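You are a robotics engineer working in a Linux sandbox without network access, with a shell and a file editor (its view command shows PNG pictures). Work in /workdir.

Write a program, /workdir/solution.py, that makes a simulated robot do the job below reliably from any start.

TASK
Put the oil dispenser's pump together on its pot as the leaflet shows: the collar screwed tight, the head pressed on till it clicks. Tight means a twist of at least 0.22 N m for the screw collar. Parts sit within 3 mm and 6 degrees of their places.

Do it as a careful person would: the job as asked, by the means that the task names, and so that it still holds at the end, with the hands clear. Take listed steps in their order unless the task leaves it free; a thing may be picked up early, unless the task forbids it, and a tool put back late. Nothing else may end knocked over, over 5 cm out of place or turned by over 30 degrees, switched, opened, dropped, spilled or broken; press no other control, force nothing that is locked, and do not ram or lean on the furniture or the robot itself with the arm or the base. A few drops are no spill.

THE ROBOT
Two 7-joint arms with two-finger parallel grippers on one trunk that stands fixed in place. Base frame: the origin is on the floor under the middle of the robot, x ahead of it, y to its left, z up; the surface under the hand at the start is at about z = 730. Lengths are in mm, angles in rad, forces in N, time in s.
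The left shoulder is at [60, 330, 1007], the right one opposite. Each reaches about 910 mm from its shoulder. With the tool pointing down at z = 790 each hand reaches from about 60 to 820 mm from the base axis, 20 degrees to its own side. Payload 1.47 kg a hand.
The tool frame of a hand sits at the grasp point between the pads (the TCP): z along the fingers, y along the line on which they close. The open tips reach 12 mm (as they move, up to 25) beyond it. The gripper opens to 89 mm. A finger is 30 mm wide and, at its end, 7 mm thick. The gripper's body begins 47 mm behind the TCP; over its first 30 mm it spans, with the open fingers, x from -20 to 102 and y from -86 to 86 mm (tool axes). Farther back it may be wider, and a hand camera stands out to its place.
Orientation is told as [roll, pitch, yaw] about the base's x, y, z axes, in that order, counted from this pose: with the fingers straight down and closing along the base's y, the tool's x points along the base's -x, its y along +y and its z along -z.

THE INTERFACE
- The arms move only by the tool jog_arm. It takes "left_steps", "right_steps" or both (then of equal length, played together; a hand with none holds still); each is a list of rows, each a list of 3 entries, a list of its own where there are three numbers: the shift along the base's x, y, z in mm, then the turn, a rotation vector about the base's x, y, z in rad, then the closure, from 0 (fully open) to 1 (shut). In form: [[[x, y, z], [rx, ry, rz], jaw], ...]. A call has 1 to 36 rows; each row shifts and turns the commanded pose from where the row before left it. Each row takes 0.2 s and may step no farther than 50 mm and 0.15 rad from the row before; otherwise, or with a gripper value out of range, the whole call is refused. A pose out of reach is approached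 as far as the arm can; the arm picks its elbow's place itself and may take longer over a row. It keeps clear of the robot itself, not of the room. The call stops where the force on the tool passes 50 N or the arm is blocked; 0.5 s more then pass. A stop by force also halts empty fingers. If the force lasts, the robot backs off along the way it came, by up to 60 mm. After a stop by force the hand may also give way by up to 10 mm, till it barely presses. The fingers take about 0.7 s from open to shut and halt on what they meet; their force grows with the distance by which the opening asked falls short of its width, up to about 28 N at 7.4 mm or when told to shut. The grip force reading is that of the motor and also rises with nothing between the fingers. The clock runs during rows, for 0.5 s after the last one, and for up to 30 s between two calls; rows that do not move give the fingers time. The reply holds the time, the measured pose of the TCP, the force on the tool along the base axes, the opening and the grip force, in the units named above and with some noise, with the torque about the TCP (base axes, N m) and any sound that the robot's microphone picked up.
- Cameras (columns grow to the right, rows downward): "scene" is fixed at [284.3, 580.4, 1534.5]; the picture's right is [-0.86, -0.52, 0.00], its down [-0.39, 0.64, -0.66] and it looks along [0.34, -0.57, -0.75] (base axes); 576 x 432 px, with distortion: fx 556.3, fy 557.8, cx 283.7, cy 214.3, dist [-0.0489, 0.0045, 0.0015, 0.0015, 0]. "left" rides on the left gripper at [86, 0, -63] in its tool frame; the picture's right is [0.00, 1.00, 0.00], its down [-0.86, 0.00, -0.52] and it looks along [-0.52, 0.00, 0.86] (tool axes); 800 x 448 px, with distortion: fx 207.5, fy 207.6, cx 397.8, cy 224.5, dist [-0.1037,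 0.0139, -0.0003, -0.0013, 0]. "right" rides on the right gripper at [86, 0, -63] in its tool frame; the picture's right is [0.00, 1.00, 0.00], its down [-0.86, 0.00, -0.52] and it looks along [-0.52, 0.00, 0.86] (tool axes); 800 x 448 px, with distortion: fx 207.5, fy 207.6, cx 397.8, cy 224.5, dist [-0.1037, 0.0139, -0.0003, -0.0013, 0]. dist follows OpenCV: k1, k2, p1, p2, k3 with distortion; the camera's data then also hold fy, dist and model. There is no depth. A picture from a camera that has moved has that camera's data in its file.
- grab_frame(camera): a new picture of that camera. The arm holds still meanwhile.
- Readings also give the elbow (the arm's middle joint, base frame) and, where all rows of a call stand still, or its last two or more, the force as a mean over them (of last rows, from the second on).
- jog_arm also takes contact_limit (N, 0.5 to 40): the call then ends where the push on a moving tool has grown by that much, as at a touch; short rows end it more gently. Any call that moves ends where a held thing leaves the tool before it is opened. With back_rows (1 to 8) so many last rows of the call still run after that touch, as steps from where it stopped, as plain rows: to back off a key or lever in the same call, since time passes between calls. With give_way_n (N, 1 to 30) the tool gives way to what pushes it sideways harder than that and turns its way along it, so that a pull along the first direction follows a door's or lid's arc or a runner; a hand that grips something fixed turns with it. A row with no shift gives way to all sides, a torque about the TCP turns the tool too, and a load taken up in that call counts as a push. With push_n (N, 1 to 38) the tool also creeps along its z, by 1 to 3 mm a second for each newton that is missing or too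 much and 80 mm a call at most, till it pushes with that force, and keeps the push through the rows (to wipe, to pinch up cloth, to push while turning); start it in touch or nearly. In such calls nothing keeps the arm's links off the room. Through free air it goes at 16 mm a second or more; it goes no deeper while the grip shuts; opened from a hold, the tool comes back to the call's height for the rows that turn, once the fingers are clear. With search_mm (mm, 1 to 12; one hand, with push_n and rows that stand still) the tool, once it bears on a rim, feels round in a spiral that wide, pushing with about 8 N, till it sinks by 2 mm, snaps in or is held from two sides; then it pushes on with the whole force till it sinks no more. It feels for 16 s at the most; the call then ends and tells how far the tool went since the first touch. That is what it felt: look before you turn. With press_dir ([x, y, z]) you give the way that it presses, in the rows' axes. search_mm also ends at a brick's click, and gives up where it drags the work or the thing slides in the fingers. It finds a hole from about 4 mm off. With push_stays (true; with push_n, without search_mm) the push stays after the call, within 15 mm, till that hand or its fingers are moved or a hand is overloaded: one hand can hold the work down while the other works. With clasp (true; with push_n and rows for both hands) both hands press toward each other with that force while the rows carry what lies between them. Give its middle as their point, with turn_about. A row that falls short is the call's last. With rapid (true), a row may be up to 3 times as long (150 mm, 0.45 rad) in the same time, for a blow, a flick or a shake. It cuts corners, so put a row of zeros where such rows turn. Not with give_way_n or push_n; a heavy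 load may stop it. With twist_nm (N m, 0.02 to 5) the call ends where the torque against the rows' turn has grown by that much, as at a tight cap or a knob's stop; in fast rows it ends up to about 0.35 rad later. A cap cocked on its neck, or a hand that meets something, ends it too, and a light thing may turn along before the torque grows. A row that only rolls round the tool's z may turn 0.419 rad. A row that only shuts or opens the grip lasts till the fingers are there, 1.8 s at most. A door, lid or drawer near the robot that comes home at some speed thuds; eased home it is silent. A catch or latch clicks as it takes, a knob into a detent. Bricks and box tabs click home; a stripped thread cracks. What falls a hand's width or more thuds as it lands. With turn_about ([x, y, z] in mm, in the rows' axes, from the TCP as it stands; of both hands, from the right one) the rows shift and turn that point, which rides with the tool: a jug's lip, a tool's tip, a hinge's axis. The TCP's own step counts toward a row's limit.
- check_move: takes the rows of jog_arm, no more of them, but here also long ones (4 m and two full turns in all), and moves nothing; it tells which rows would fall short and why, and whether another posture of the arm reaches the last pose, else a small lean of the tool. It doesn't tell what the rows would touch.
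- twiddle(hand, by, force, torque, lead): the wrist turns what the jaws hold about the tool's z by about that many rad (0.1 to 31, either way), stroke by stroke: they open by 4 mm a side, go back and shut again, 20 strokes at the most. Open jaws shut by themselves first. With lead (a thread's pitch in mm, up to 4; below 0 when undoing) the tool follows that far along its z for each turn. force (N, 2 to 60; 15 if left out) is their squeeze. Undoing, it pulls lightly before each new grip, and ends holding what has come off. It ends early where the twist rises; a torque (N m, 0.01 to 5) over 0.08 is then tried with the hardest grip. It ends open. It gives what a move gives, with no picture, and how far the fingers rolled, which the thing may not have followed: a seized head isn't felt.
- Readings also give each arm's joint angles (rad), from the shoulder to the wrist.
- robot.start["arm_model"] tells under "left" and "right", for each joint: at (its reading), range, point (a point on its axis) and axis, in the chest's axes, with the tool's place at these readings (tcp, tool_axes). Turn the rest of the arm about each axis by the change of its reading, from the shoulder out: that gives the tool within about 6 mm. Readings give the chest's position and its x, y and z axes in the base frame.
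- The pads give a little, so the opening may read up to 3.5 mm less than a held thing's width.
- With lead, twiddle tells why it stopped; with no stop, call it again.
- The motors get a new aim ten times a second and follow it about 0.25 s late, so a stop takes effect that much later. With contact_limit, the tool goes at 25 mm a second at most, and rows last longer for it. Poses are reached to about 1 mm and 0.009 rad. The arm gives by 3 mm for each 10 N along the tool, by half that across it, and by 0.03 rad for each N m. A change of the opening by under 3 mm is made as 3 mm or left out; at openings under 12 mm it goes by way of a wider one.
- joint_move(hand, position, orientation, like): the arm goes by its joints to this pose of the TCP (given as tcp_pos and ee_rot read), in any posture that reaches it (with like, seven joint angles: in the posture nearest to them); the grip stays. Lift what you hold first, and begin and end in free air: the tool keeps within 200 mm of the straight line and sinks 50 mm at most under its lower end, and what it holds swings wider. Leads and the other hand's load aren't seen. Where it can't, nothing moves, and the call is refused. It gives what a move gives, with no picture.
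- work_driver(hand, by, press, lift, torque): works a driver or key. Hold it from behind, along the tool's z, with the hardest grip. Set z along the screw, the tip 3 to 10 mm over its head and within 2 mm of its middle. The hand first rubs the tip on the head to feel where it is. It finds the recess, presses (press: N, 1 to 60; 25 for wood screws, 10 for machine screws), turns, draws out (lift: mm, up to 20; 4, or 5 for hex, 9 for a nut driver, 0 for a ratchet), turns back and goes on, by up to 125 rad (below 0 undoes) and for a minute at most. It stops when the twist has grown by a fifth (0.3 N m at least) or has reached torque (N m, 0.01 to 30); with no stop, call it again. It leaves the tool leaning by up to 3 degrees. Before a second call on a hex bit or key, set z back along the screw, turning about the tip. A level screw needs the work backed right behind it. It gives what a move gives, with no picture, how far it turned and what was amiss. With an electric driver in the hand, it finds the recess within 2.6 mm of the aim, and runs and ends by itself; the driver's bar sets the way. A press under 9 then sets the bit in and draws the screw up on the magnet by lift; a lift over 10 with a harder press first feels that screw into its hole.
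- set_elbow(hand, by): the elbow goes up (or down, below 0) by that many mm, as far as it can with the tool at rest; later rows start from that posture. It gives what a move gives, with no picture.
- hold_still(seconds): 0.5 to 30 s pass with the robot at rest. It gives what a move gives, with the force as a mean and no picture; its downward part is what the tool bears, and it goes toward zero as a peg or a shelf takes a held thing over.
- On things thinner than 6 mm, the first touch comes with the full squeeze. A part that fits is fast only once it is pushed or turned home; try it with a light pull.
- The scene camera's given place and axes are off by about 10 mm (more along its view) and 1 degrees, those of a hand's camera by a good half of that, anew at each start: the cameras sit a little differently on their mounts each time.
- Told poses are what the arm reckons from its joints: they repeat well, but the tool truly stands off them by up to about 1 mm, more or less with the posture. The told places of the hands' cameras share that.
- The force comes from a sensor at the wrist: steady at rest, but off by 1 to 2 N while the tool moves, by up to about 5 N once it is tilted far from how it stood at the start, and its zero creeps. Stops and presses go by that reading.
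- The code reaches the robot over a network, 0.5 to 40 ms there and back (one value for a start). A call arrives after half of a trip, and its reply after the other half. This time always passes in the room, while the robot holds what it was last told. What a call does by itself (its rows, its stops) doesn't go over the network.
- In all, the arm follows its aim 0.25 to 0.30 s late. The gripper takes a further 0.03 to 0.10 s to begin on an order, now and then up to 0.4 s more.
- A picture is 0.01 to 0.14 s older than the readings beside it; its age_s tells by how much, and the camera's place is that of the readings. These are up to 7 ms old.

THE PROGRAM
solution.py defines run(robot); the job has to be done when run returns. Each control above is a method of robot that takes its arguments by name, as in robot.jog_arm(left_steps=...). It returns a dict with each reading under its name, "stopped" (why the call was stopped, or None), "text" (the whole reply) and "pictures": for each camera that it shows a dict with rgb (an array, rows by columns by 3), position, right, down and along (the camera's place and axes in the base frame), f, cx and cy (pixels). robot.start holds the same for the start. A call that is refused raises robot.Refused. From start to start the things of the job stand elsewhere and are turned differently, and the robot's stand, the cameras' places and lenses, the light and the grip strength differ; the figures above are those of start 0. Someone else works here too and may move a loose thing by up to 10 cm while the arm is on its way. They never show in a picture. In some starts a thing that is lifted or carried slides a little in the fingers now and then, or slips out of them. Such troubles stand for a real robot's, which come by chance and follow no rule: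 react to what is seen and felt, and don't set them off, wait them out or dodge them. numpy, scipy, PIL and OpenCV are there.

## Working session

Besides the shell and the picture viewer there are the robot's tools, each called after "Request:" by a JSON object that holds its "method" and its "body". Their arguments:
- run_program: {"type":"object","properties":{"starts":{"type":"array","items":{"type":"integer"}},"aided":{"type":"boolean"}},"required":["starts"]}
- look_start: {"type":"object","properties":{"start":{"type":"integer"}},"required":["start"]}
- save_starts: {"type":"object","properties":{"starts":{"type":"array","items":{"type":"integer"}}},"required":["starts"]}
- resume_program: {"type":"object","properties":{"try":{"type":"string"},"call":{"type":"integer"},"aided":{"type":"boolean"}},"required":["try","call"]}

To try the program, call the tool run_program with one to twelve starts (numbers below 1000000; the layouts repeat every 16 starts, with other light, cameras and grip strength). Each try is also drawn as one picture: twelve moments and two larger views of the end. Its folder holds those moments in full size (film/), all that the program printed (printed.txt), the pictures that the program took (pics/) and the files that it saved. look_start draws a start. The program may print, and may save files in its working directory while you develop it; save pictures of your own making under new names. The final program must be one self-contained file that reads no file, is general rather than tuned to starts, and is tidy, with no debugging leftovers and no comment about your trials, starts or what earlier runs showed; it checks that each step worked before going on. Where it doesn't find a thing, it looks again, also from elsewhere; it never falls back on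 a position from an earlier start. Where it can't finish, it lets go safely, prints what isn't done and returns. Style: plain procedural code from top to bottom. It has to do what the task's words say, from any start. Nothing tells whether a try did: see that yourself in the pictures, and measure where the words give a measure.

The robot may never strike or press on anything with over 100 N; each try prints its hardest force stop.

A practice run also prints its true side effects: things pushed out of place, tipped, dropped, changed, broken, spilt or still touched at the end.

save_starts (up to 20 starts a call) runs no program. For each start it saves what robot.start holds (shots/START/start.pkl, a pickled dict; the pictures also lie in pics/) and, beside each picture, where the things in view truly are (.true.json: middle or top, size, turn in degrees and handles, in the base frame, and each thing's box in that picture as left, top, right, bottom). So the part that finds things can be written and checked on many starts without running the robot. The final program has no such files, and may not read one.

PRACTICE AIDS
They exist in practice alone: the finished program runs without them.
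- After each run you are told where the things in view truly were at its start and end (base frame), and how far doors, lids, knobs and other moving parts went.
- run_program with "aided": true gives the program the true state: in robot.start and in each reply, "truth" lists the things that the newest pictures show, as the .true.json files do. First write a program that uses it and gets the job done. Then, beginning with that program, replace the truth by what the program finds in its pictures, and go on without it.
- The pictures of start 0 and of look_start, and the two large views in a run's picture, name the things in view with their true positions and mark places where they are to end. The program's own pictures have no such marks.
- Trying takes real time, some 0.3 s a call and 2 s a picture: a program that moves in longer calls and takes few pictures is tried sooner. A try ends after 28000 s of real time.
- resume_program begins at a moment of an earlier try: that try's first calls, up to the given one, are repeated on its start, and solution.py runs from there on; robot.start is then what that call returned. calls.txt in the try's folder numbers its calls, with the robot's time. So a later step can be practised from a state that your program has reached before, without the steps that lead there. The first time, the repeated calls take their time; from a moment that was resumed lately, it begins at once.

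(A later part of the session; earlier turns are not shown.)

View /tmp/a.png

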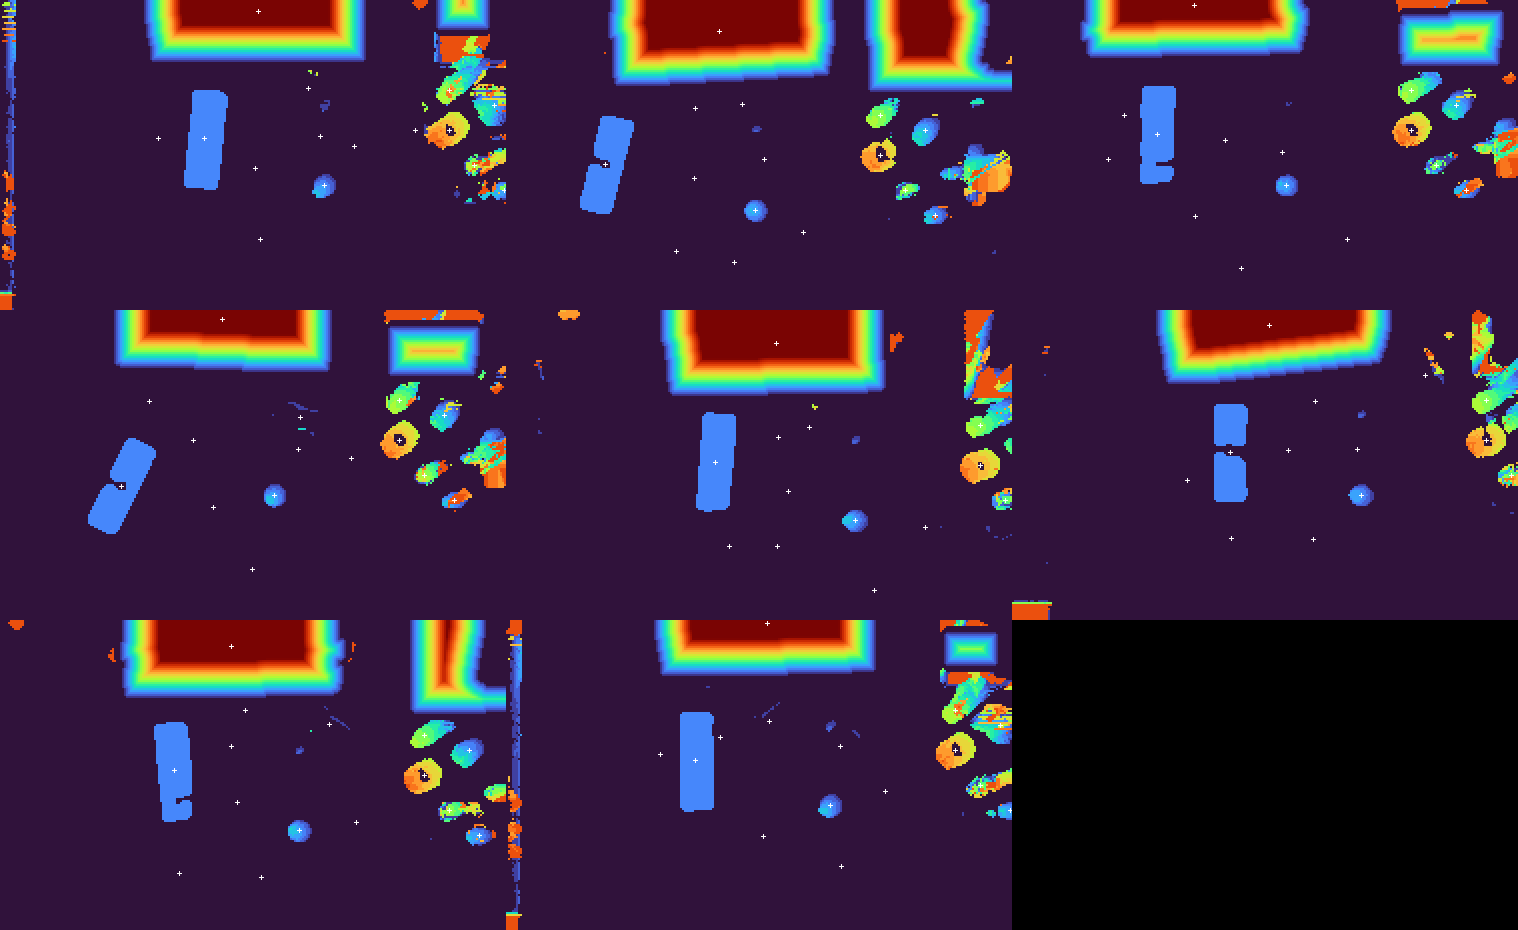

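```bash
cd /workdir && ls && cat motion.py && cat vision.py
```

```text
__pycache__
cam.py
data
dev.py
kin.py
lg.sh
motion.py
off.py
pics
rect.py
runs
shapes.py
shots
solution.py
start0
tab.py
vision.py
"""Put the oil dispenser's pump together on its pot.

Both hand cameras survey the table and are calibrated on the pot and on their own fingers. Then seal, barrel,
ball, spring, plunger, collar and head are each measured, picked up, lowered into place by touch and checked.
Lengths are in mm, angles in rad; a part's foot is the middle of its lower end.
"""
import cv2
import numpy as np
from scipy import ndimage
from scipy.spatial.transform import Rotation

SIDE = {"left": 1, "right": -1}
FULL_OPEN = 88.8
LONGEST_STRETCH = 626.0
LEAST_TWIST = 0.42
TOOL_DOWN = np.diag([-1.0, 1.0, -1.0])
UP = np.array([0.0, 0.0, 1.0])
STILL = (np.zeros(3), np.zeros(3))
STATE = {}


# ---------------------------------------------------------------- arms

def unit(angle):
    return np.stack([np.cos(angle), np.sin(angle), np.zeros_like(angle)], -1)


def wrap(angle):
    return (angle + np.pi) % (2 * np.pi) - np.pi


def apart(first, second):
    return np.linalg.norm((first - second)[..., :2], axis=-1)


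def shoulder(hand):
    return np.array([60.0, 330.0 * SIDE[hand], 1007.0])


def bearing(hand, point):
    away = np.asarray(point) - shoulder(hand)
    return np.arctan2(away[1], away[0])


def twisted(hand, point, twist):
    """The yaw of a hand at point whose wrist is wound this far from its stop."""
    return bearing(hand, point) + SIDE[hand] * twist


def nearest_yaw(hand, point, yaw):
    twist = SIDE[hand] * (yaw - bearing(hand, point)) % (2 * np.pi)
    return twisted(hand, point, np.clip(twist, LEAST_TWIST, 2 * np.pi - LEAST_TWIST))


def tool_axes(yaw, lean):
    return Rotation.from_euler("yz", [-lean, yaw]).as_matrix() @ TOOL_DOWN


def tip_reach(width):
    """How far the fingertips stand out beyond the TCP at this opening."""
    return np.sqrt(55.0 ** 2 - ((width - 17.0) / 2) ** 2) - 29.6


def stretch(hand, point, yaw, lean):
    """The span that upper arm and forearm have to bridge for this pose."""
    along = tool_axes(yaw, lean)[:, 2]
    span = np.asarray(point) - 247.0 * along - shoulder(hand)
    rise = span @ along
    return np.hypot(rise, np.sqrt(span @ span - rise ** 2) - 76.0)


def within_reach(hand, point, yaw, lean):
    point = np.array(point, float)
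    while stretch(hand, point, yaw, lean) > LONGEST_STRETCH and apart(point, shoulder(hand)) > 300:
        point -= 4 * unit(bearing(hand, point))
    return point


def reading(hand, name):
    return np.array(STATE["reply"][hand + "_" + name])


def tool_frame(hand):
    turn = Rotation.from_euler("xyz", reading(hand, "ee_rot")).as_matrix()
    return reading(hand, "tcp_pos"), turn @ TOOL_DOWN


def tool_pose(hand):
    point, axes = tool_frame(hand)
    yaw = np.arctan2(-axes[0, 1], axes[1, 1])
    wound = twisted(hand, point, reading(hand, "joint angles")[6] + np.pi)
    return point, wound + wrap(yaw - wound), np.arctan2(axes[:, 2] @ unit(yaw), -axes[2, 2])


def jog(hand, rows, **options):
    """Play rows of (shift, turn); true if they ran to their end."""
    closure = STATE["closure"][hand]
    steps = [[[float(v) for v in shift], [float(v) for v in turn], closure] for shift, turn in rows]
    for first in range(0, len(steps), 36):
        STATE["reply"] = STATE["robot"].jog_arm(**{hand + "_steps": steps[first:first + 36]}, **options)
        if STATE["reply"]["stopped"] or "out of reach" in STATE["reply"]["text"]:
            return False
    return True


def set_jaws(hand, width):
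    STATE["closure"][hand] = float(np.clip(1 - width / FULL_OPEN, 0, 1))
    jog(hand, [STILL, STILL])


def shift(hand, offset, step=20.0, **options):
    count = int(np.ceil(np.linalg.norm(offset) / step + 1e-6))
    return jog(hand, [(offset / count, np.zeros(3))] * count + [STILL], **options)


def move(hand, point, yaw, lean=0.0, step=35.0, **options):
    start, yaw0, lean0 = tool_pose(hand)
    twist0, twist1 = yaw0 - bearing(hand, start), yaw - bearing(hand, point)
    turn = abs(twist1 - twist0) + abs(yaw - yaw0 - twist1 + twist0) + abs(lean - lean0)
    count = int(max(1, np.ceil(np.linalg.norm(point - start) / step), np.ceil(turn / 0.12)))
    rows, last, last_axes = [], start, tool_frame(hand)[1]
    for share in np.arange(1, count + 1) / count:
        here = start + share * (point - start)
        axes = tool_axes(bearing(hand, here) + twist0 + share * (twist1 - twist0), lean0 + share * (lean - lean0))
        rows.append((here - last, Rotation.from_matrix(axes @ last_axes.T).as_rotvec()))
        last, last_axes = here, axes
    return jog(hand, rows + [STILL, STILL], **options)
from motion import *

TABLE = 730.0
LAYERS = {"grey": (-1.0, 0.0, 1.0), "red": (1.0, -1.0, 0.0), "green": (-1.0, 1.0, 0.0), "dark": (-0.2, -0.2, -0.2)}


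FINGER_LINES = np.array([[(15, 7.4, -4), (15, 7.4, -13), (0, 1, 0)], [(15, 3, -1.6), (15, 6, -1.6), (0, 0, 1)],
                         [(11, 0, -1.4), (-11, 0, -1.4), (0, -1, 0)], [(-15, 0.2, -6), (-15, 0.2, -30), (0, -1, 0)]])
CAMERA_PLACE = np.array([86.0, 0.0, -62.6])
CAMERA_AXES = np.array([[0.0, -0.8557, -0.5175], [1.0, 0.0, 0.0], [0.0, -0.5175, 0.8557]])


def register(picture, hand, tcp, opening):
    """Give a picture the tool's frame at its moment, on the same footing as the tool's readings."""
    axes = np.column_stack([picture["right"], picture["down"], picture["along"]]) @ CAMERA_AXES.T
    told = picture["position"] - axes @ CAMERA_PLACE
    STATE["gaps"][hand].append(told - tcp)
    return dict(picture, hand=hand, axes=axes, tcp=told - np.mean(STATE["gaps"][hand], 0), opening=float(opening))


def viewpoint(picture, mount=None):
    mount = STATE["mount"][picture["hand"]] if mount is None else mount
    axes = picture["axes"] @ CAMERA_AXES @ Rotation.from_rotvec(mount[3:]).as_matrix()
    return picture["tcp"] + picture["axes"] @ (CAMERA_PLACE + mount[:3]), axes


def project(picture, points):
    eye, axes = viewpoint(picture)
    local = (np.asarray(points) - eye) @ axes
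    depth = np.maximum(local[..., 2], 1e-3)
    x, y = local[..., 0] / depth, local[..., 1] / depth
    k1, k2, p1, p2, k3 = picture["dist"]
    r = np.minimum(x * x + y * y, 9.0)
    gain = 1 + r * (k1 + r * (k2 + r * k3))
    column = picture["cx"] + picture["f"] * (x * gain + 2 * p1 * x * y + p2 * (r + 2 * x * x))
    row = picture["cy"] + picture["fy"] * (y * gain + p1 * (r + 2 * y * y) + 2 * p2 * x * y)
    return np.clip(np.stack([column, row], -1), -2000, 2000).astype(np.float32)


def sample(image, pixels):
    flat = pixels.reshape(-1, 2)
    grid = np.pad(flat, ((0, -len(flat) % 512 + 512), (0, 0))).reshape(-1, 512, 2)
    values = cv2.remap(image, grid, None, cv2.INTER_LINEAR, borderMode=cv2.BORDER_CONSTANT, borderValue=(0, 0, 0))
    return values.reshape((-1,) + image.shape[2:])[:len(flat)].reshape(pixels.shape[:-1] + image.shape[2:])


def table_grid(step, low=(280, -460), high=(840, 460)):
    x, y = np.meshgrid(np.arange(low[0], high[0], step), np.arange(low[1], high[1], step), indexing="ij")
    return np.stack([x, y, np.zeros_like(x)], -1).astype(float)


def room_mask(picture, margin, held=()):
    """1 where the picture shows the room, 0 on the gripper and on the held bodies (points in the tool's axes)."""
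    half, tip = picture["opening"] / 2, tip_reach(picture["opening"])
    boxes = [[(-20, 30), (-48, 48), (-58, -48)]]
    for side in (-1, 1):
        boxes.append([(-15, 15), (side * half, side * (half + 9)), (tip - 32, tip - 1)])
        boxes.append([(-15, 15), (side * half, side * (half + 18)), (tip - 60, tip - 33)])
        boxes.append([(-17, 17), (side * (half - 8), side * (half + 30)), (tip - 90, tip - 55)])
    bodies = [np.stack(np.meshgrid(*[np.linspace(*span, 5) for span in box]), -1).reshape(-1, 3) for box in boxes]
    mask = np.zeros(picture["rgb"].shape[:2], np.uint8)
    for body in bodies + list(held):
        pixels = project(picture, picture["tcp"] + body @ picture["axes"].T)
        cv2.fillConvexPoly(mask, cv2.convexHull(np.round(pixels).astype(np.int32)), 1)
    mask = cv2.dilate(mask, cv2.getStructuringElement(cv2.MORPH_ELLIPSE, (2 * margin + 1,) * 2))
    return np.pad(1.0 - mask[2:-2, 2:-2].astype(np.float32), 2)


def wood_colour(pictures):
    spots = table_grid(8, (350, -380), (750, 380)) + TABLE * UP
    colours = []
    for picture in pictures:
        pixels = project(picture, spots)
        colours.append(sample(picture["rgb"], pixels)[sample(room_mask(picture, 24), pixels) > 0.99])
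    colours = np.concatenate(colours) + 1.0
    return np.median(colours / colours.mean(1, keepdims=True), 0) * np.median(colours.mean(1))


def develop(picture, held=()):
    picture["tone"] = (picture["rgb"] / STATE["wood"][picture["hand"]]).astype(np.float32)
    picture["free"] = room_mask(picture, 3 if STATE["mount"][picture["hand"]].any() else 20, held)
    return picture


def blocked(solids, eye, points, upto):
    ray = points - eye
    a = ray[:, 0] ** 2 + ray[:, 1] ** 2 + 1e-9
    nearest = -(ray[:, :2] @ eye[:2]) / a
    miss = eye[:2] @ eye[:2] - a * nearest ** 2
    hit = np.zeros(len(points), bool)
    for radius, low, high in solids:
        half = np.sqrt(np.maximum(radius ** 2 - miss, 0) / a)
        first, last = np.sort([(low - eye[2]) / (ray[:, 2] + 1e-9), (high - eye[2]) / (ray[:, 2] + 1e-9)], 0)
        hit |= np.maximum(first, nearest - half) < np.minimum(np.minimum(last, nearest + half), upto)
    return hit


def outline(shape, eye):
    """Visible edge points of a turned part, seen from eye, in the part's own axes."""
    found = []
    facing = np.arctan2(eye[1], eye[0])
    for kind, radius, heights, layer in shape["edges"]:
        if kind == "side":
            graze = np.arccos(min(radius / np.hypot(eye[0], eye[1]), 1.0))
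            z = np.linspace(*heights, int(np.clip((heights[1] - heights[0]) / 2, 2, 20)))
            angle, z = np.repeat([facing - graze, facing + graze], len(z)), np.tile(z, 2)
        else:
            angle = np.linspace(0, 2 * np.pi, int(np.clip(2.5 * radius, 24, 90)), endpoint=False)
            z = np.full(len(angle), float(heights))
        radial = np.stack([np.cos(angle), np.sin(angle), 0 * angle], -1)
        points = radius * radial + z[:, None] * UP
        tangent = np.tile(UP, (len(z), 1)) if kind == "side" else np.cross(UP, radial)
        ray = points - eye
        if kind == "ball":
            across = np.cross(eye - heights * UP, UP)
            down = np.cross(eye - heights * UP, across)
            radial = radial[:, :2] @ [across / np.linalg.norm(across), down / np.linalg.norm(down)]
            points = heights * UP + radius * radial
            ray = points - eye
            tangent = np.cross(radial, ray)
        normal = np.cross(tangent, ray)
        normal /= np.linalg.norm(normal, axis=1, keepdims=True)
        normal *= np.sign((normal * radial).sum(1, keepdims=True))
        if kind in ("side", "rim"):
            keep = ~blocked(shape["solids"], eye, points + 0.8 * normal, np.inf)
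        else:
            keep = ~blocked(shape["solids"], eye, points + 0.3 * UP, 0.98)
        found.append(np.hstack([points, normal, np.tile(LAYERS[layer], (len(z), 1))])[keep])
    found = np.vstack(found)
    return found[:, :3], found[:, 3:6], found[:, 6:]


def find_edges(picture, points, normal, layer, reach, masked=True):
    """For each point, the plane through the camera that holds the nearby edge, and its weight."""
    eye, axes = viewpoint(picture)
    size = np.linalg.norm(points - eye, axis=1, keepdims=True) / picture["f"]
    offsets = np.arange(-reach - 2.0, reach + 2.1, 0.5)
    pixels = project(picture, points[:, None] + (size * offsets)[..., None] * normal[:, None])
    tone = sample(picture["tone"], pixels)
    slope = -ndimage.gaussian_filter1d((tone * layer[:, None]).sum(2), 1.6, 1, order=1, mode="nearest")
    slope *= 2 / (tone.mean((1, 2))[:, None] + 0.15)
    index = 4 + np.argmax((slope * (1 - 0.3 * (offsets / reach) ** 2))[:, 4:-4], 1)
    before, peak, after = [slope[np.arange(len(index)), index + k] for k in (-1, 0, 1)]
    bend = np.maximum(2 * peak - before - after, 1e-6)
    offset = offsets[index] + 0.5 * np.clip(0.5 * (after - before) / bend, -1, 1)
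    weight = np.clip((peak - 0.012) / 0.05, 0, 1) * (np.abs(offset) < reach + 0.2)
    ray = points + size * offset[:, None] * normal - eye
    plane = normal - ray * ((normal * ray).sum(1) / (ray * ray).sum(1))[:, None]
    seen = sample(picture["free"], pixels).min(1) > 0.99 if masked else np.ones(len(points), bool)
    return (plane @ axes / size)[seen], weight[seen], seen


def part_edges(picture, shape, foot, turn, reach):
    local, normal, layer = outline(shape, (viewpoint(picture)[0] - foot) @ turn)
    plane, weight, seen = find_edges(picture, foot + local @ turn.T, normal @ turn.T, layer, reach)
    return picture, local[seen], plane, weight


def finger_edges(picture, reach):
    half, tip = picture["opening"] / 2, tip_reach(picture["opening"])
    lines = FINGER_LINES + np.array([(0, half, tip), (0, half, tip), (0, 0, 0)])
    first, last, outward = np.vstack([lines, lines * (1, -1, 1)]).repeat(5, 0).transpose(1, 0, 2) @ picture["axes"].T
    points = picture["tcp"] + first + np.tile(np.linspace(0, 1, 5), 8)[:, None] * (last - first)
    normal = np.cross(last - first, points - viewpoint(picture)[0])
    normal *= np.sign((normal * outward).sum(1, keepdims=True)) / np.linalg.norm(normal, axis=1, keepdims=True)
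    plane, weight, _ = find_edges(picture, points, normal, np.tile(LAYERS["dark"], (len(points), 1)), reach, False)
    return picture, points, plane, weight


def fit_outline(shape, pictures, foot, turn=np.eye(3), freedom=(20, 20, 0, 0, 0), reaches=(6, 4, 2.5, 2), hand=None):
    """Fit place and tilt of a part to its edges; with hand, that hand's camera mount as well."""
    spread = np.array(list(freedom) + ([6, 6, 6, 0.01, 0.01, 0.01] if hand else []), float)
    guess = np.zeros(len(spread))
    start = np.asarray(foot, float)

    def unpack(values):
        values = values * spread
        return start + values[:3], Rotation.from_rotvec([*values[3:5], 0]).as_matrix() @ turn, values[5:] if hand else None

    def misfit(values):
        place, axes, mount = unpack(values)
        gaps = []
        for number, (picture, points, plane, _) in enumerate(edges):
            eye, camera = viewpoint(picture, mount)
            points = place + points @ axes.T if number < len(pictures) else points
            gaps.append((((points - eye) @ camera) * plane).sum(1))
        return np.concatenate(gaps)

    for reach in reaches:
        edges = [part_edges(picture, shape, *unpack(guess)[:2], reach) for picture in pictures]
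        if hand:
            edges += [finger_edges(picture, reach) for picture in pictures]
        weight = np.concatenate([edge[3] for edge in edges])
        for _ in range(4):
            gap = misfit(guess)
            slopes = np.column_stack([(misfit(guess + 1e-3 * step) - gap) * 1e3 for step in np.eye(len(guess))])
            trust = weight / (1 + (gap / (0.25 * reach)) ** 2)
            guess = guess - np.linalg.solve(slopes.T * trust @ slopes + np.eye(len(guess)), slopes.T * trust @ gap + guess)
        if hand:
            STATE["mount"][hand] = unpack(guess)[2]
    gap = misfit(guess)
    support = (weight * np.exp(-(gap / 1.2) ** 2)).sum() / (len(gap) + 10)
    STATE["last"] = (gap, weight, edges)
    return unpack(guess)[0], unpack(guess)[1], support
```

```bash
cd /workdir && cat shapes.py && cat off.py && cat dev.py && cat lg.sh
```

```text
from vision import *

NEUTRAL = (0.17, -0.05)
MAP = table_grid(4, (300, -540), (920, 470)) + TABLE * UP
RADIUS = {"pot": 68, "seal": 21, "barrel": 20, "ball": 7, "spring": 9, "plunger": 9.5, "collar": 26, "head": 15}
HEIGHT = {"pot": 108, "seal": 12, "barrel": 111, "ball": 14, "spring": 50, "plunger": 75, "collar": 36, "head": 26}


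def silhouette(solids, layer):
    edges = [("side", radius, (low + 1, high - 1), layer) for radius, low, high in solids if high - low > 3]
    return edges + [("rim", radius, z, layer) for radius, *ends in solids for z in set(ends)]


def turned(solids, layer, *more):
    return {"solids": solids, "edges": silhouette(solids, layer) + list(more)}


SHAPES = {
    "pot": {"solids": [(20, 90, 108)], "edges": [("ring", 66.1, 86.3, "grey"), ("ring", 15.2, 108, "dark")]},
    "lid": {"solids": [(28, 90, 190)], "edges": [("ring", 66.1, 86.3, "grey")]},
    "nib": {"solids": [(3.7, 63, 74.5), (5.9, 0, 63)],
            "edges": [("side", 5.9, (42, 62), "grey"), ("side", 3.7, (66, 73), "grey"), ("rim", 3.7, 74.5, "grey")]},
    "seal": turned([(20.7, 8.2, 11.7)], "red"),
    "barrel": turned([(20, 99, 99), (12.2, 99, 110.6)], "grey", ("ring", 9.7, 110.6, "dark")),
    "ball": {"solids": [], "edges": [("ball", 4.9, 7.9, "grey")]},
    "spring": turned([(8.8, 3, 50.5)], "grey"),
    "plunger": {"solids": [(3.7, 63, 74.5), (5.9, 0, 63)],
                "edges": [("side", 5.9, (22, 62), "grey"), ("side", 3.7, (66, 73), "grey"), ("rim", 3.7, 74.5, "grey")]},
    "collar": turned([(25.9, 0.7, 20), (24.5, 20, 32), (16, 32, 36)], "dark", ("ring", 6.35, 36, "dark")),
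    "head": turned([(14.4, 4, 24.7)], "green"),
}
HUE, SPOT, SEEN = 0, 1, 2
LOOKS = {
    "pot": (NEUTRAL, [(55, 90, 90, HUE, 1), (82, 86, 86, HUE, -1)]),
    "seal": ((-0.27, 0.33), [(17, 12, 12, HUE, 1), (27, 10, 10, HUE, -1), (2, 6, 6, HUE, -0.7)]),
    "barrel": (NEUTRAL, [(16, 99, 99, HUE, 0.5), (5, 111, 111, SPOT, 0.6), (16, 99, 99, SPOT, -0.6), (27, 99, 105, HUE, -0.3)]),
    "ball": (NEUTRAL, [(1.5, 8, 8, HUE, 1), (12, 7, 7, HUE, -1.7)]),
    "spring": ((0.14, -0.04), [(5, 8, 46, HUE, 1.2), (16, 2, 50, HUE, -1.7)]),
    "plunger": ((0.42, -0.17), [(2, 32, 72, HUE, 1), (14, 36, 76, HUE, -1)]),
    "collar": (NEUTRAL, [(20, 8, 32, HUE, 1), (34, 2, 32, HUE, -1)]),
    "head": ((0.25, -0.35), [(10, 14, 25, HUE, 1), (22, 4, 25, HUE, -1)]),
}


def hues(picture):
    red, green, blue = cv2.GaussianBlur(picture["tone"], (0, 0), 0.8).transpose(2, 0, 1) + 0.04
    return (blue - red) / (blue + red), (red - green) / (red + green), green


def likeness(picture, hue):
    """Per pixel: how near it is to this hue, how dark beside its neighbours, and whether the room is seen."""
    cool, warm, light = hues(picture)
    match = 1.25 - 1.4 * np.hypot(cool - hue[0], warm - hue[1]) / np.hypot(*hue)
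    spot = 2.5 * (1 - light / cv2.GaussianBlur(light, (0, 0), 9))
    return (np.clip(np.dstack([match, spot, picture["free"]]), 0, 1) * picture["free"][..., None]).astype(np.float32)


def probe_scores(pictures, maps, spots, probes):
    """For each spot, the weighted likeness at rings of probes round it, averaged over the views."""
    angle = np.linspace(0, 2 * np.pi, 10, endpoint=False)
    score = np.zeros(len(spots))
    for radius, low, high, layer, share in probes:
        total, count = np.zeros(len(spots)), np.full(len(spots), 0.3)
        for picture, image in zip(pictures, maps):
            eye = viewpoint(picture)[0]
            toward = eye - spots - high * UP
            distance = np.linalg.norm(toward, axis=1)
            near = np.flatnonzero((distance < 480) & (toward[:, 2] > 0.42 * distance))
            facing = np.arctan2(toward[near, 1], toward[near, 0])[:, None] + angle
            rise = np.broadcast_to(low + (high - low) * (1 - np.cos(angle)) / 2, facing.shape)
            points = spots[near, None] + np.stack([radius * np.cos(facing), radius * np.sin(facing), rise], -1)
            values = sample(image, project(picture, points)).mean(1)
            weight = (250 / distance[near]) ** 2
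            if "pot" in STATE["places"]:
                foot = STATE["places"]["pot"]
                weight *= ~blocked([(68, 0, 88)], eye - foot, spots[near] + 0.5 * (low + high) * UP - foot, 1)
            total[near] += weight * values[:, layer]
            count[near] += weight * values[:, SEEN]
        score += share * total / count
    return score


def candidates(name, pictures, spots, most=4):
    hue, probes = LOOKS[name]
    maps = [likeness(picture, hue) for picture in pictures]
    spots = spots[probe_scores(pictures, maps, spots, probes[:1]) > 0.3 * probes[0][4]]
    score = probe_scores(pictures, maps, spots, probes)
    found = []
    while len(found) < most and len(spots):
        best = np.argmax(score)
        found.append((spots[best], score[best]))
        far = np.linalg.norm(spots - spots[best], axis=1) > 25
        spots, score = spots[far], score[far]
    return found


def mean_over_views(pictures, images, points, weights=None):
    """Mean of the images at the points over the views that see them, and how much was seen."""
    total, count = 0.0, 0.0
    for number, (picture, image) in enumerate(zip(pictures, images)):
        pixels = project(picture, points)
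        weight = sample(picture["free"], pixels) * (1.0 if weights is None else weights[number])
        total, count = total + weight * sample(image.astype(np.float32), pixels), count + weight
    return total / (count + 1e-6), count


def spout_angle(pictures, foot):
    angle = np.radians(np.arange(360))
    points = foot + 20 * UP + np.arange(24, 56, 4)[:, None, None] * unit(angle)
    images = [likeness(picture, LOOKS["head"][0])[..., HUE] for picture in pictures]
    weights = [np.linalg.norm(viewpoint(picture)[0] - foot) ** -3 * 1e7 for picture in pictures]
    green = mean_over_views(pictures, images, points, weights)[0].mean(0)
    best = np.argmax(ndimage.gaussian_filter1d(green, 3, mode="wrap"))
    near = np.arange(-9, 10)
    share = np.maximum(green[(best + near) % 360] - 0.3 * green[best], 0) + 1e-6
    return np.radians(best + near @ share / share.sum())


def label_angle(pictures):
    """Where the middle of the label's green band is on the pot's wall; None if it isn't seen."""
    degrees = np.arange(360)
    outward = unit(np.radians(degrees))
    points = STATE["places"]["pot"] + 67 * outward + np.array([52, 56, 60])[:, None, None] * UP
    toward = [viewpoint(picture)[0] - points for picture in pictures]
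    weights = [np.maximum(200 * (way * outward).sum(2) / (way * way).sum(2) - 0.06, 0) ** 2 for way in toward]
    green, seen = mean_over_views(pictures, [-hues(picture)[1] for picture in pictures], points, weights)
    green, seen = green.mean(0), np.minimum(seen.min(0), 0.02)
    band = np.interp(np.abs((degrees + 180) % 360 - 180), [26, 30, 36.5, 39.5], [0.08, 0.16, 0.16, 0.0])
    gain = [(seen * (green ** 2 - (green - np.roll(band, turn)) ** 2)).sum() for turn in degrees]
    return np.radians(np.argmax(gain)) if max(gain) > 0.001 else None


def footprint(name, grid, margin):
    foot = STATE["places"][name]
    cells = apart(grid, foot) < RADIUS[name] + margin
    if name == "head":
        for length in range(20, 70, 4):
            cells |= apart(grid, foot + length * unit(STATE["spout"])) < 4 + margin
    return cells


def height_map(pictures):
    """Top of all that is neither bare table nor a known part, carved out of the views."""
    maps = []
    for picture in pictures:
        cool, warm, light = hues(picture)
        bare = cv2.erode(np.clip((0.085 - np.hypot(cool, 1.5 * warm)) / 0.03, 0, 1), np.ones((3, 3)))
        white = (np.hypot(cool - NEUTRAL[0], warm - NEUTRAL[1]) < 0.07) & (light > 0.7)
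        brown = (cool < -0.04) & (warm > 0.04) & (warm < 0.2)
        maps.append((np.dstack([bare, white, brown, picture["free"]]) * picture["free"][..., None]).astype(np.float32))

    def shares(points):
        total, pot = np.zeros((len(points), 4)), STATE["places"]["pot"]
        for picture, image in zip(pictures, maps):
            eye = viewpoint(picture)[0]
            seen = (np.linalg.norm(points - eye, axis=1) < 480) & ~blocked([(70, 0, 88)], eye - pot, points - pot, 1)
            total += sample(image, project(picture, points)) * seen[:, None]
        return np.vstack([total[:, :3].T / (total[:, 3] + 0.01), total[:, 3] > 0.5])

    bare, white, brown, seen = shares(MAP.reshape(-1, 3) + 4 * UP).reshape((4,) + MAP.shape[:2])
    taken = (bare < 0.25) & (seen > 0)
    cells = ndimage.binary_dilation(taken, iterations=2)
    height = 10.0 * taken
    for level in np.arange(12, 130, 8):
        above = shares(MAP[cells] + level * UP)
        filled = above[0] + above[1] * (white[cells] < 0.4) < 0.25
        height[cells] = np.where(filled & (above[3] > 0), level + 6, height[cells])
    for name in STATE["places"]:
        height[footprint(name, MAP, 8 + 0.15 * HEIGHT[name])] = 0
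    block = np.zeros_like(taken)
    block[taken] = shares(MAP[taken] + 25 * UP)[2] > 0.5
    block = ndimage.binary_fill_holes(ndimage.binary_closing(block & (brown > 0.4), np.ones((3, 3))))
    block = ndimage.binary_opening(block, np.ones((4, 4))) & (apart(MAP, STATE["places"]["plunger"]) < 115)
    height[ndimage.binary_dilation(block, iterations=7)] = 0
    height[ndimage.binary_dilation(block)] = 27
    board = ndimage.binary_opening(ndimage.binary_fill_holes(taken & (brown < 0.4)), np.ones((9, 25)))
    slope = 8.4 * ndimage.distance_transform_edt(board) + 8
    return np.where(ndimage.binary_dilation(board, iterations=4), slope * ndimage.binary_dilation(board), height)
import sys;sys.path.insert(0,'/workdir')
from vision import *
import pickle
from PIL import Image
STARTS=[4,16,19,22,23,25,28,29]
def load(s):
    d=pickle.load(open(f'/workdir/data/{s}.pkl','rb'))
    STATE['mount']={h:np.zeros(6) for h in SIDE}
    STATE['gaps']={h:[] for h in SIDE}
    for k in d: d[k]=[register(p,p['hand'],p['tcp'],p['opening']) for p in d[k]]
    STATE['wood']={h:wood_colour([p for p in d['survey'] if p['hand']==h]) for h in SIDE}
    for k in d:
        for p in d[k]: develop(p)
    return d
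def draw(p,shape,foot,turn=np.eye(3),w=100,size=400,mid=None):
    eye,_=viewpoint(p); l,n,_=outline(shape,(eye-foot)@turn); px=project(p,foot+l@turn.T)
    c=px.mean(0) if len(px) else project(p,foot)
    c=np.clip(c,0,[799,447])
    im=cv2.getRectSubPix(p['rgb'],(w,w),(float(c[0]),float(c[1])))
    im=cv2.resize(im,(size,size),interpolation=cv2.INTER_CUBIC);k=size/w
    im=np.clip(im*(110/max(im.mean(),1)),0,255).astype(np.uint8)
    for q in px:
        u=((q-c)+(w-1)/2+0.5)*k-0.5
        cv2.circle(im,(int(u[0]*16),int(u[1]*16)),14,(255,255,0),-1,cv2.LINE_AA,4)
    return im[::-1,::-1]
def sheet(ims,cols,out='/tmp/a.png'):
    ims=list(ims)
    while len(ims)%cols: ims.append(ims[0]*0)
    Image.fromarray(np.vstack([np.hstack(ims[i:i+cols]) for i in range(0,len(ims),cols)])).save(out)
def calibrated(s):
    d=load(s);M=pickle.load(open('/workdir/data/mounts.pk','rb'))
    for h in SIDE: STATE['mount'][h]=M[s,h]
    for k in d:
        for p in d[k]: develop(p)
    return d
NAMES={'seal':'neck seal','barrel':'pump barrel','ball':'valve ball','spring':'pump spring','plunger':'pump plunger','collar':'screw collar','head':'pump head','pot':'dispenser pot'}
def true_foot(T,n):
    t=T[NAMES[n]];c=np.array(t['centre']);c[2]=t['foot_top_z'][0]
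    if n=='head': a=np.radians(t['yaw']);c=c+27*np.array([-np.sin(a),np.cos(a),0])
    return c
np.set_printoptions(precision=2,suppress=True,linewidth=200)
import numpy as np, pickle, json
from scipy.spatial.transform import Rotation as Rot
from PIL import Image
R0=np.diag([-1.,1,-1])
S={}
def init(robot):
    S['robot']=robot; S['r']=robot.start; S['T']={}; S['jaw']={'left':0,'right':0}; upd(robot.start)
def upd(r):
    if 'left_tcp_pos' in r: S['r']=r
    for t in r.get('truth',[]) if not isinstance(r.get('truth'),dict) else r['truth'].get('things',[]):
        S['T'][t['name']]=t
    return r
def brief(h,tag=''):
    r=S['r']
    extra=[l for l in r['text'].split('\n') if not l.startswith(('left_','right_','chest','t:','left joints','right joints','taken','truth'))]
    log(tag,'t',r['t'],h,r[h+'_tcp_pos'],r[h+'_ee_rot'],'F',r[h+'_contact_force'],'T',r[h+'_ft_torque'],'op',r[h+'_opening'],r[h+'_finger_force'],'q7',r[h+'_joint angles'][6],extra or '')
def pose(h):
    r=S['r']; return np.array(r[h+'_tcp_pos']), Rot.from_euler('xyz',r[h+'_ee_rot'])
def rows(h,rw,tag='',**k):
    r=S['robot'].jog_arm(**{h+'_steps':rw},**k); upd(r); brief(h,tag); return r
def go(h,p,e,jaw=None,step=40,tag='go',rest=1,**k):
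    if jaw is None: jaw=S['jaw'][h]
    S['jaw'][h]=jaw
    p0,R=pose(h); d=np.array(p,float)-p0
    Rt=e if isinstance(e,Rot) else Rot.from_euler('xyz',e)
    rv=(Rt*R.inv()).as_rotvec()
    n=int(max(1,np.ceil(np.linalg.norm(d)/step),np.ceil(np.linalg.norm(rv)/0.14)))
    n=min(n,36-rest)
    return rows(h,[[list(d/n),list(rv/n),jaw]]*n+[[[0,0,0],[0,0,0],jaw]]*rest,tag,**k)
def rel(h,d,rv=(0,0,0),jaw=None,n=1,tag='rel',rest=0,**k):
    if jaw is None: jaw=S['jaw'][h]
    S['jaw'][h]=jaw
    return rows(h,[[list(np.array(d,float)/n),list(np.array(rv,float)/n),jaw]]*n+[[[0,0,0],[0,0,0],jaw]]*rest,tag,**k)
def snap(h,name):
    r=S['robot'].grab_frame(camera=h); upd(r); p=r['pictures'][h]
    Image.fromarray(p['rgb']).save(name+'.png')
    pickle.dump({'pic':p,'r':{k:v for k,v in r.items() if k!='pictures'},'T':S['T']},open(name+'.pkl','wb'))
    return p
def view(h,target,dist,yaw,pitch,name):
    R=Rot.from_euler('z',yaw)*Rot.from_euler('y',pitch)
    M=R.as_matrix()@R0
    cam=np.array(target,float)-dist*(M@np.array([-0.52,0,0.854]))
    go(h,cam-M@np.array([86,0,-63.]),R,tag=name)
    return snap(h,name)
def log(*a):
    with open('log.txt','a') as f: print(*a,file=f)
def J(w): return float(np.clip(1-w/88.8,0,1))
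def tr(*names):
    for n in names:
        t=S['T'][n]; log('   TRUE',n,t['centre'],t['yaw'],t['tilt'],t['foot_top_z'])
def at(h,p,e,jaw=None,**k):
    go(h,p,e,jaw,rest=2,**k)
    for i in range(2):
        if np.linalg.norm(pose(h)[0]-p)>0.5: go(h,p,e,rest=2,tag='fix')
def tip(w): return 25.4-55+np.sqrt(55**2-((w-17)/2)**2)
def pick(h,name,w,ztip,yaw=0,off=0,up=900,close=1,pre=16):
    def cen():
        t=S['T'][name];c=np.array(t['centre']);a=np.radians(t['yaw']);return c+off*np.array([-np.sin(a),np.cos(a),0])
    z=ztip+tip(w); e=[0,0,yaw]
    for k in range(3):
        c=cen();p=pose(h)[0]
        go(h,[c[0],c[1],max(p[2],up)],e,J(w+pre)); snap(h,'tmp'); tr(name)
        if np.linalg.norm(cen()-c)>1: continue
        at(h,[c[0],c[1],z+30],e); snap(h,'tmp'); tr(name)
        if np.linalg.norm(cen()-c)>1: continue
        at(h,[c[0],c[1],z],e,step=10); snap(h,name[-4:].strip()+'_pre'); tr(name)
        if np.linalg.norm(cen()-c)<1: break
        rel(h,[0,0,50],n=2)
    rel(h,[0,0,0],jaw=close,tag='GRIP '+name)
    go(h,[c[0],c[1],up],e,step=20); snap(h,name[-4:].strip()+'_held'); tr(name)
def montage(files,out,box=(300,60,500,260),s=2,cols=4):
    import cv2
    ims=[cv2.resize(np.array(Image.open(f))[::-1,::-1][box[1]:box[3],box[0]:box[2]],None,fx=s,fy=s,interpolation=cv2.INTER_CUBIC) for f in files]
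    while len(ims)%cols: ims.append(ims[0]*0)
    Image.fromarray(np.vstack([np.hstack(ims[i:i+cols]) for i in range(0,len(ims),cols)])).save(out)
d=${2:-$(ls -d /workdir/runs/* | tail -1)}; grep -E "${1:-.}" $d/log.txt | sed 's/q7 [-0-9.]*//; s/the force on the tool changed by as much as was asked; the commanded pose/TOUCH/; s/, / /g' | cut -c1-${W:-260}
```

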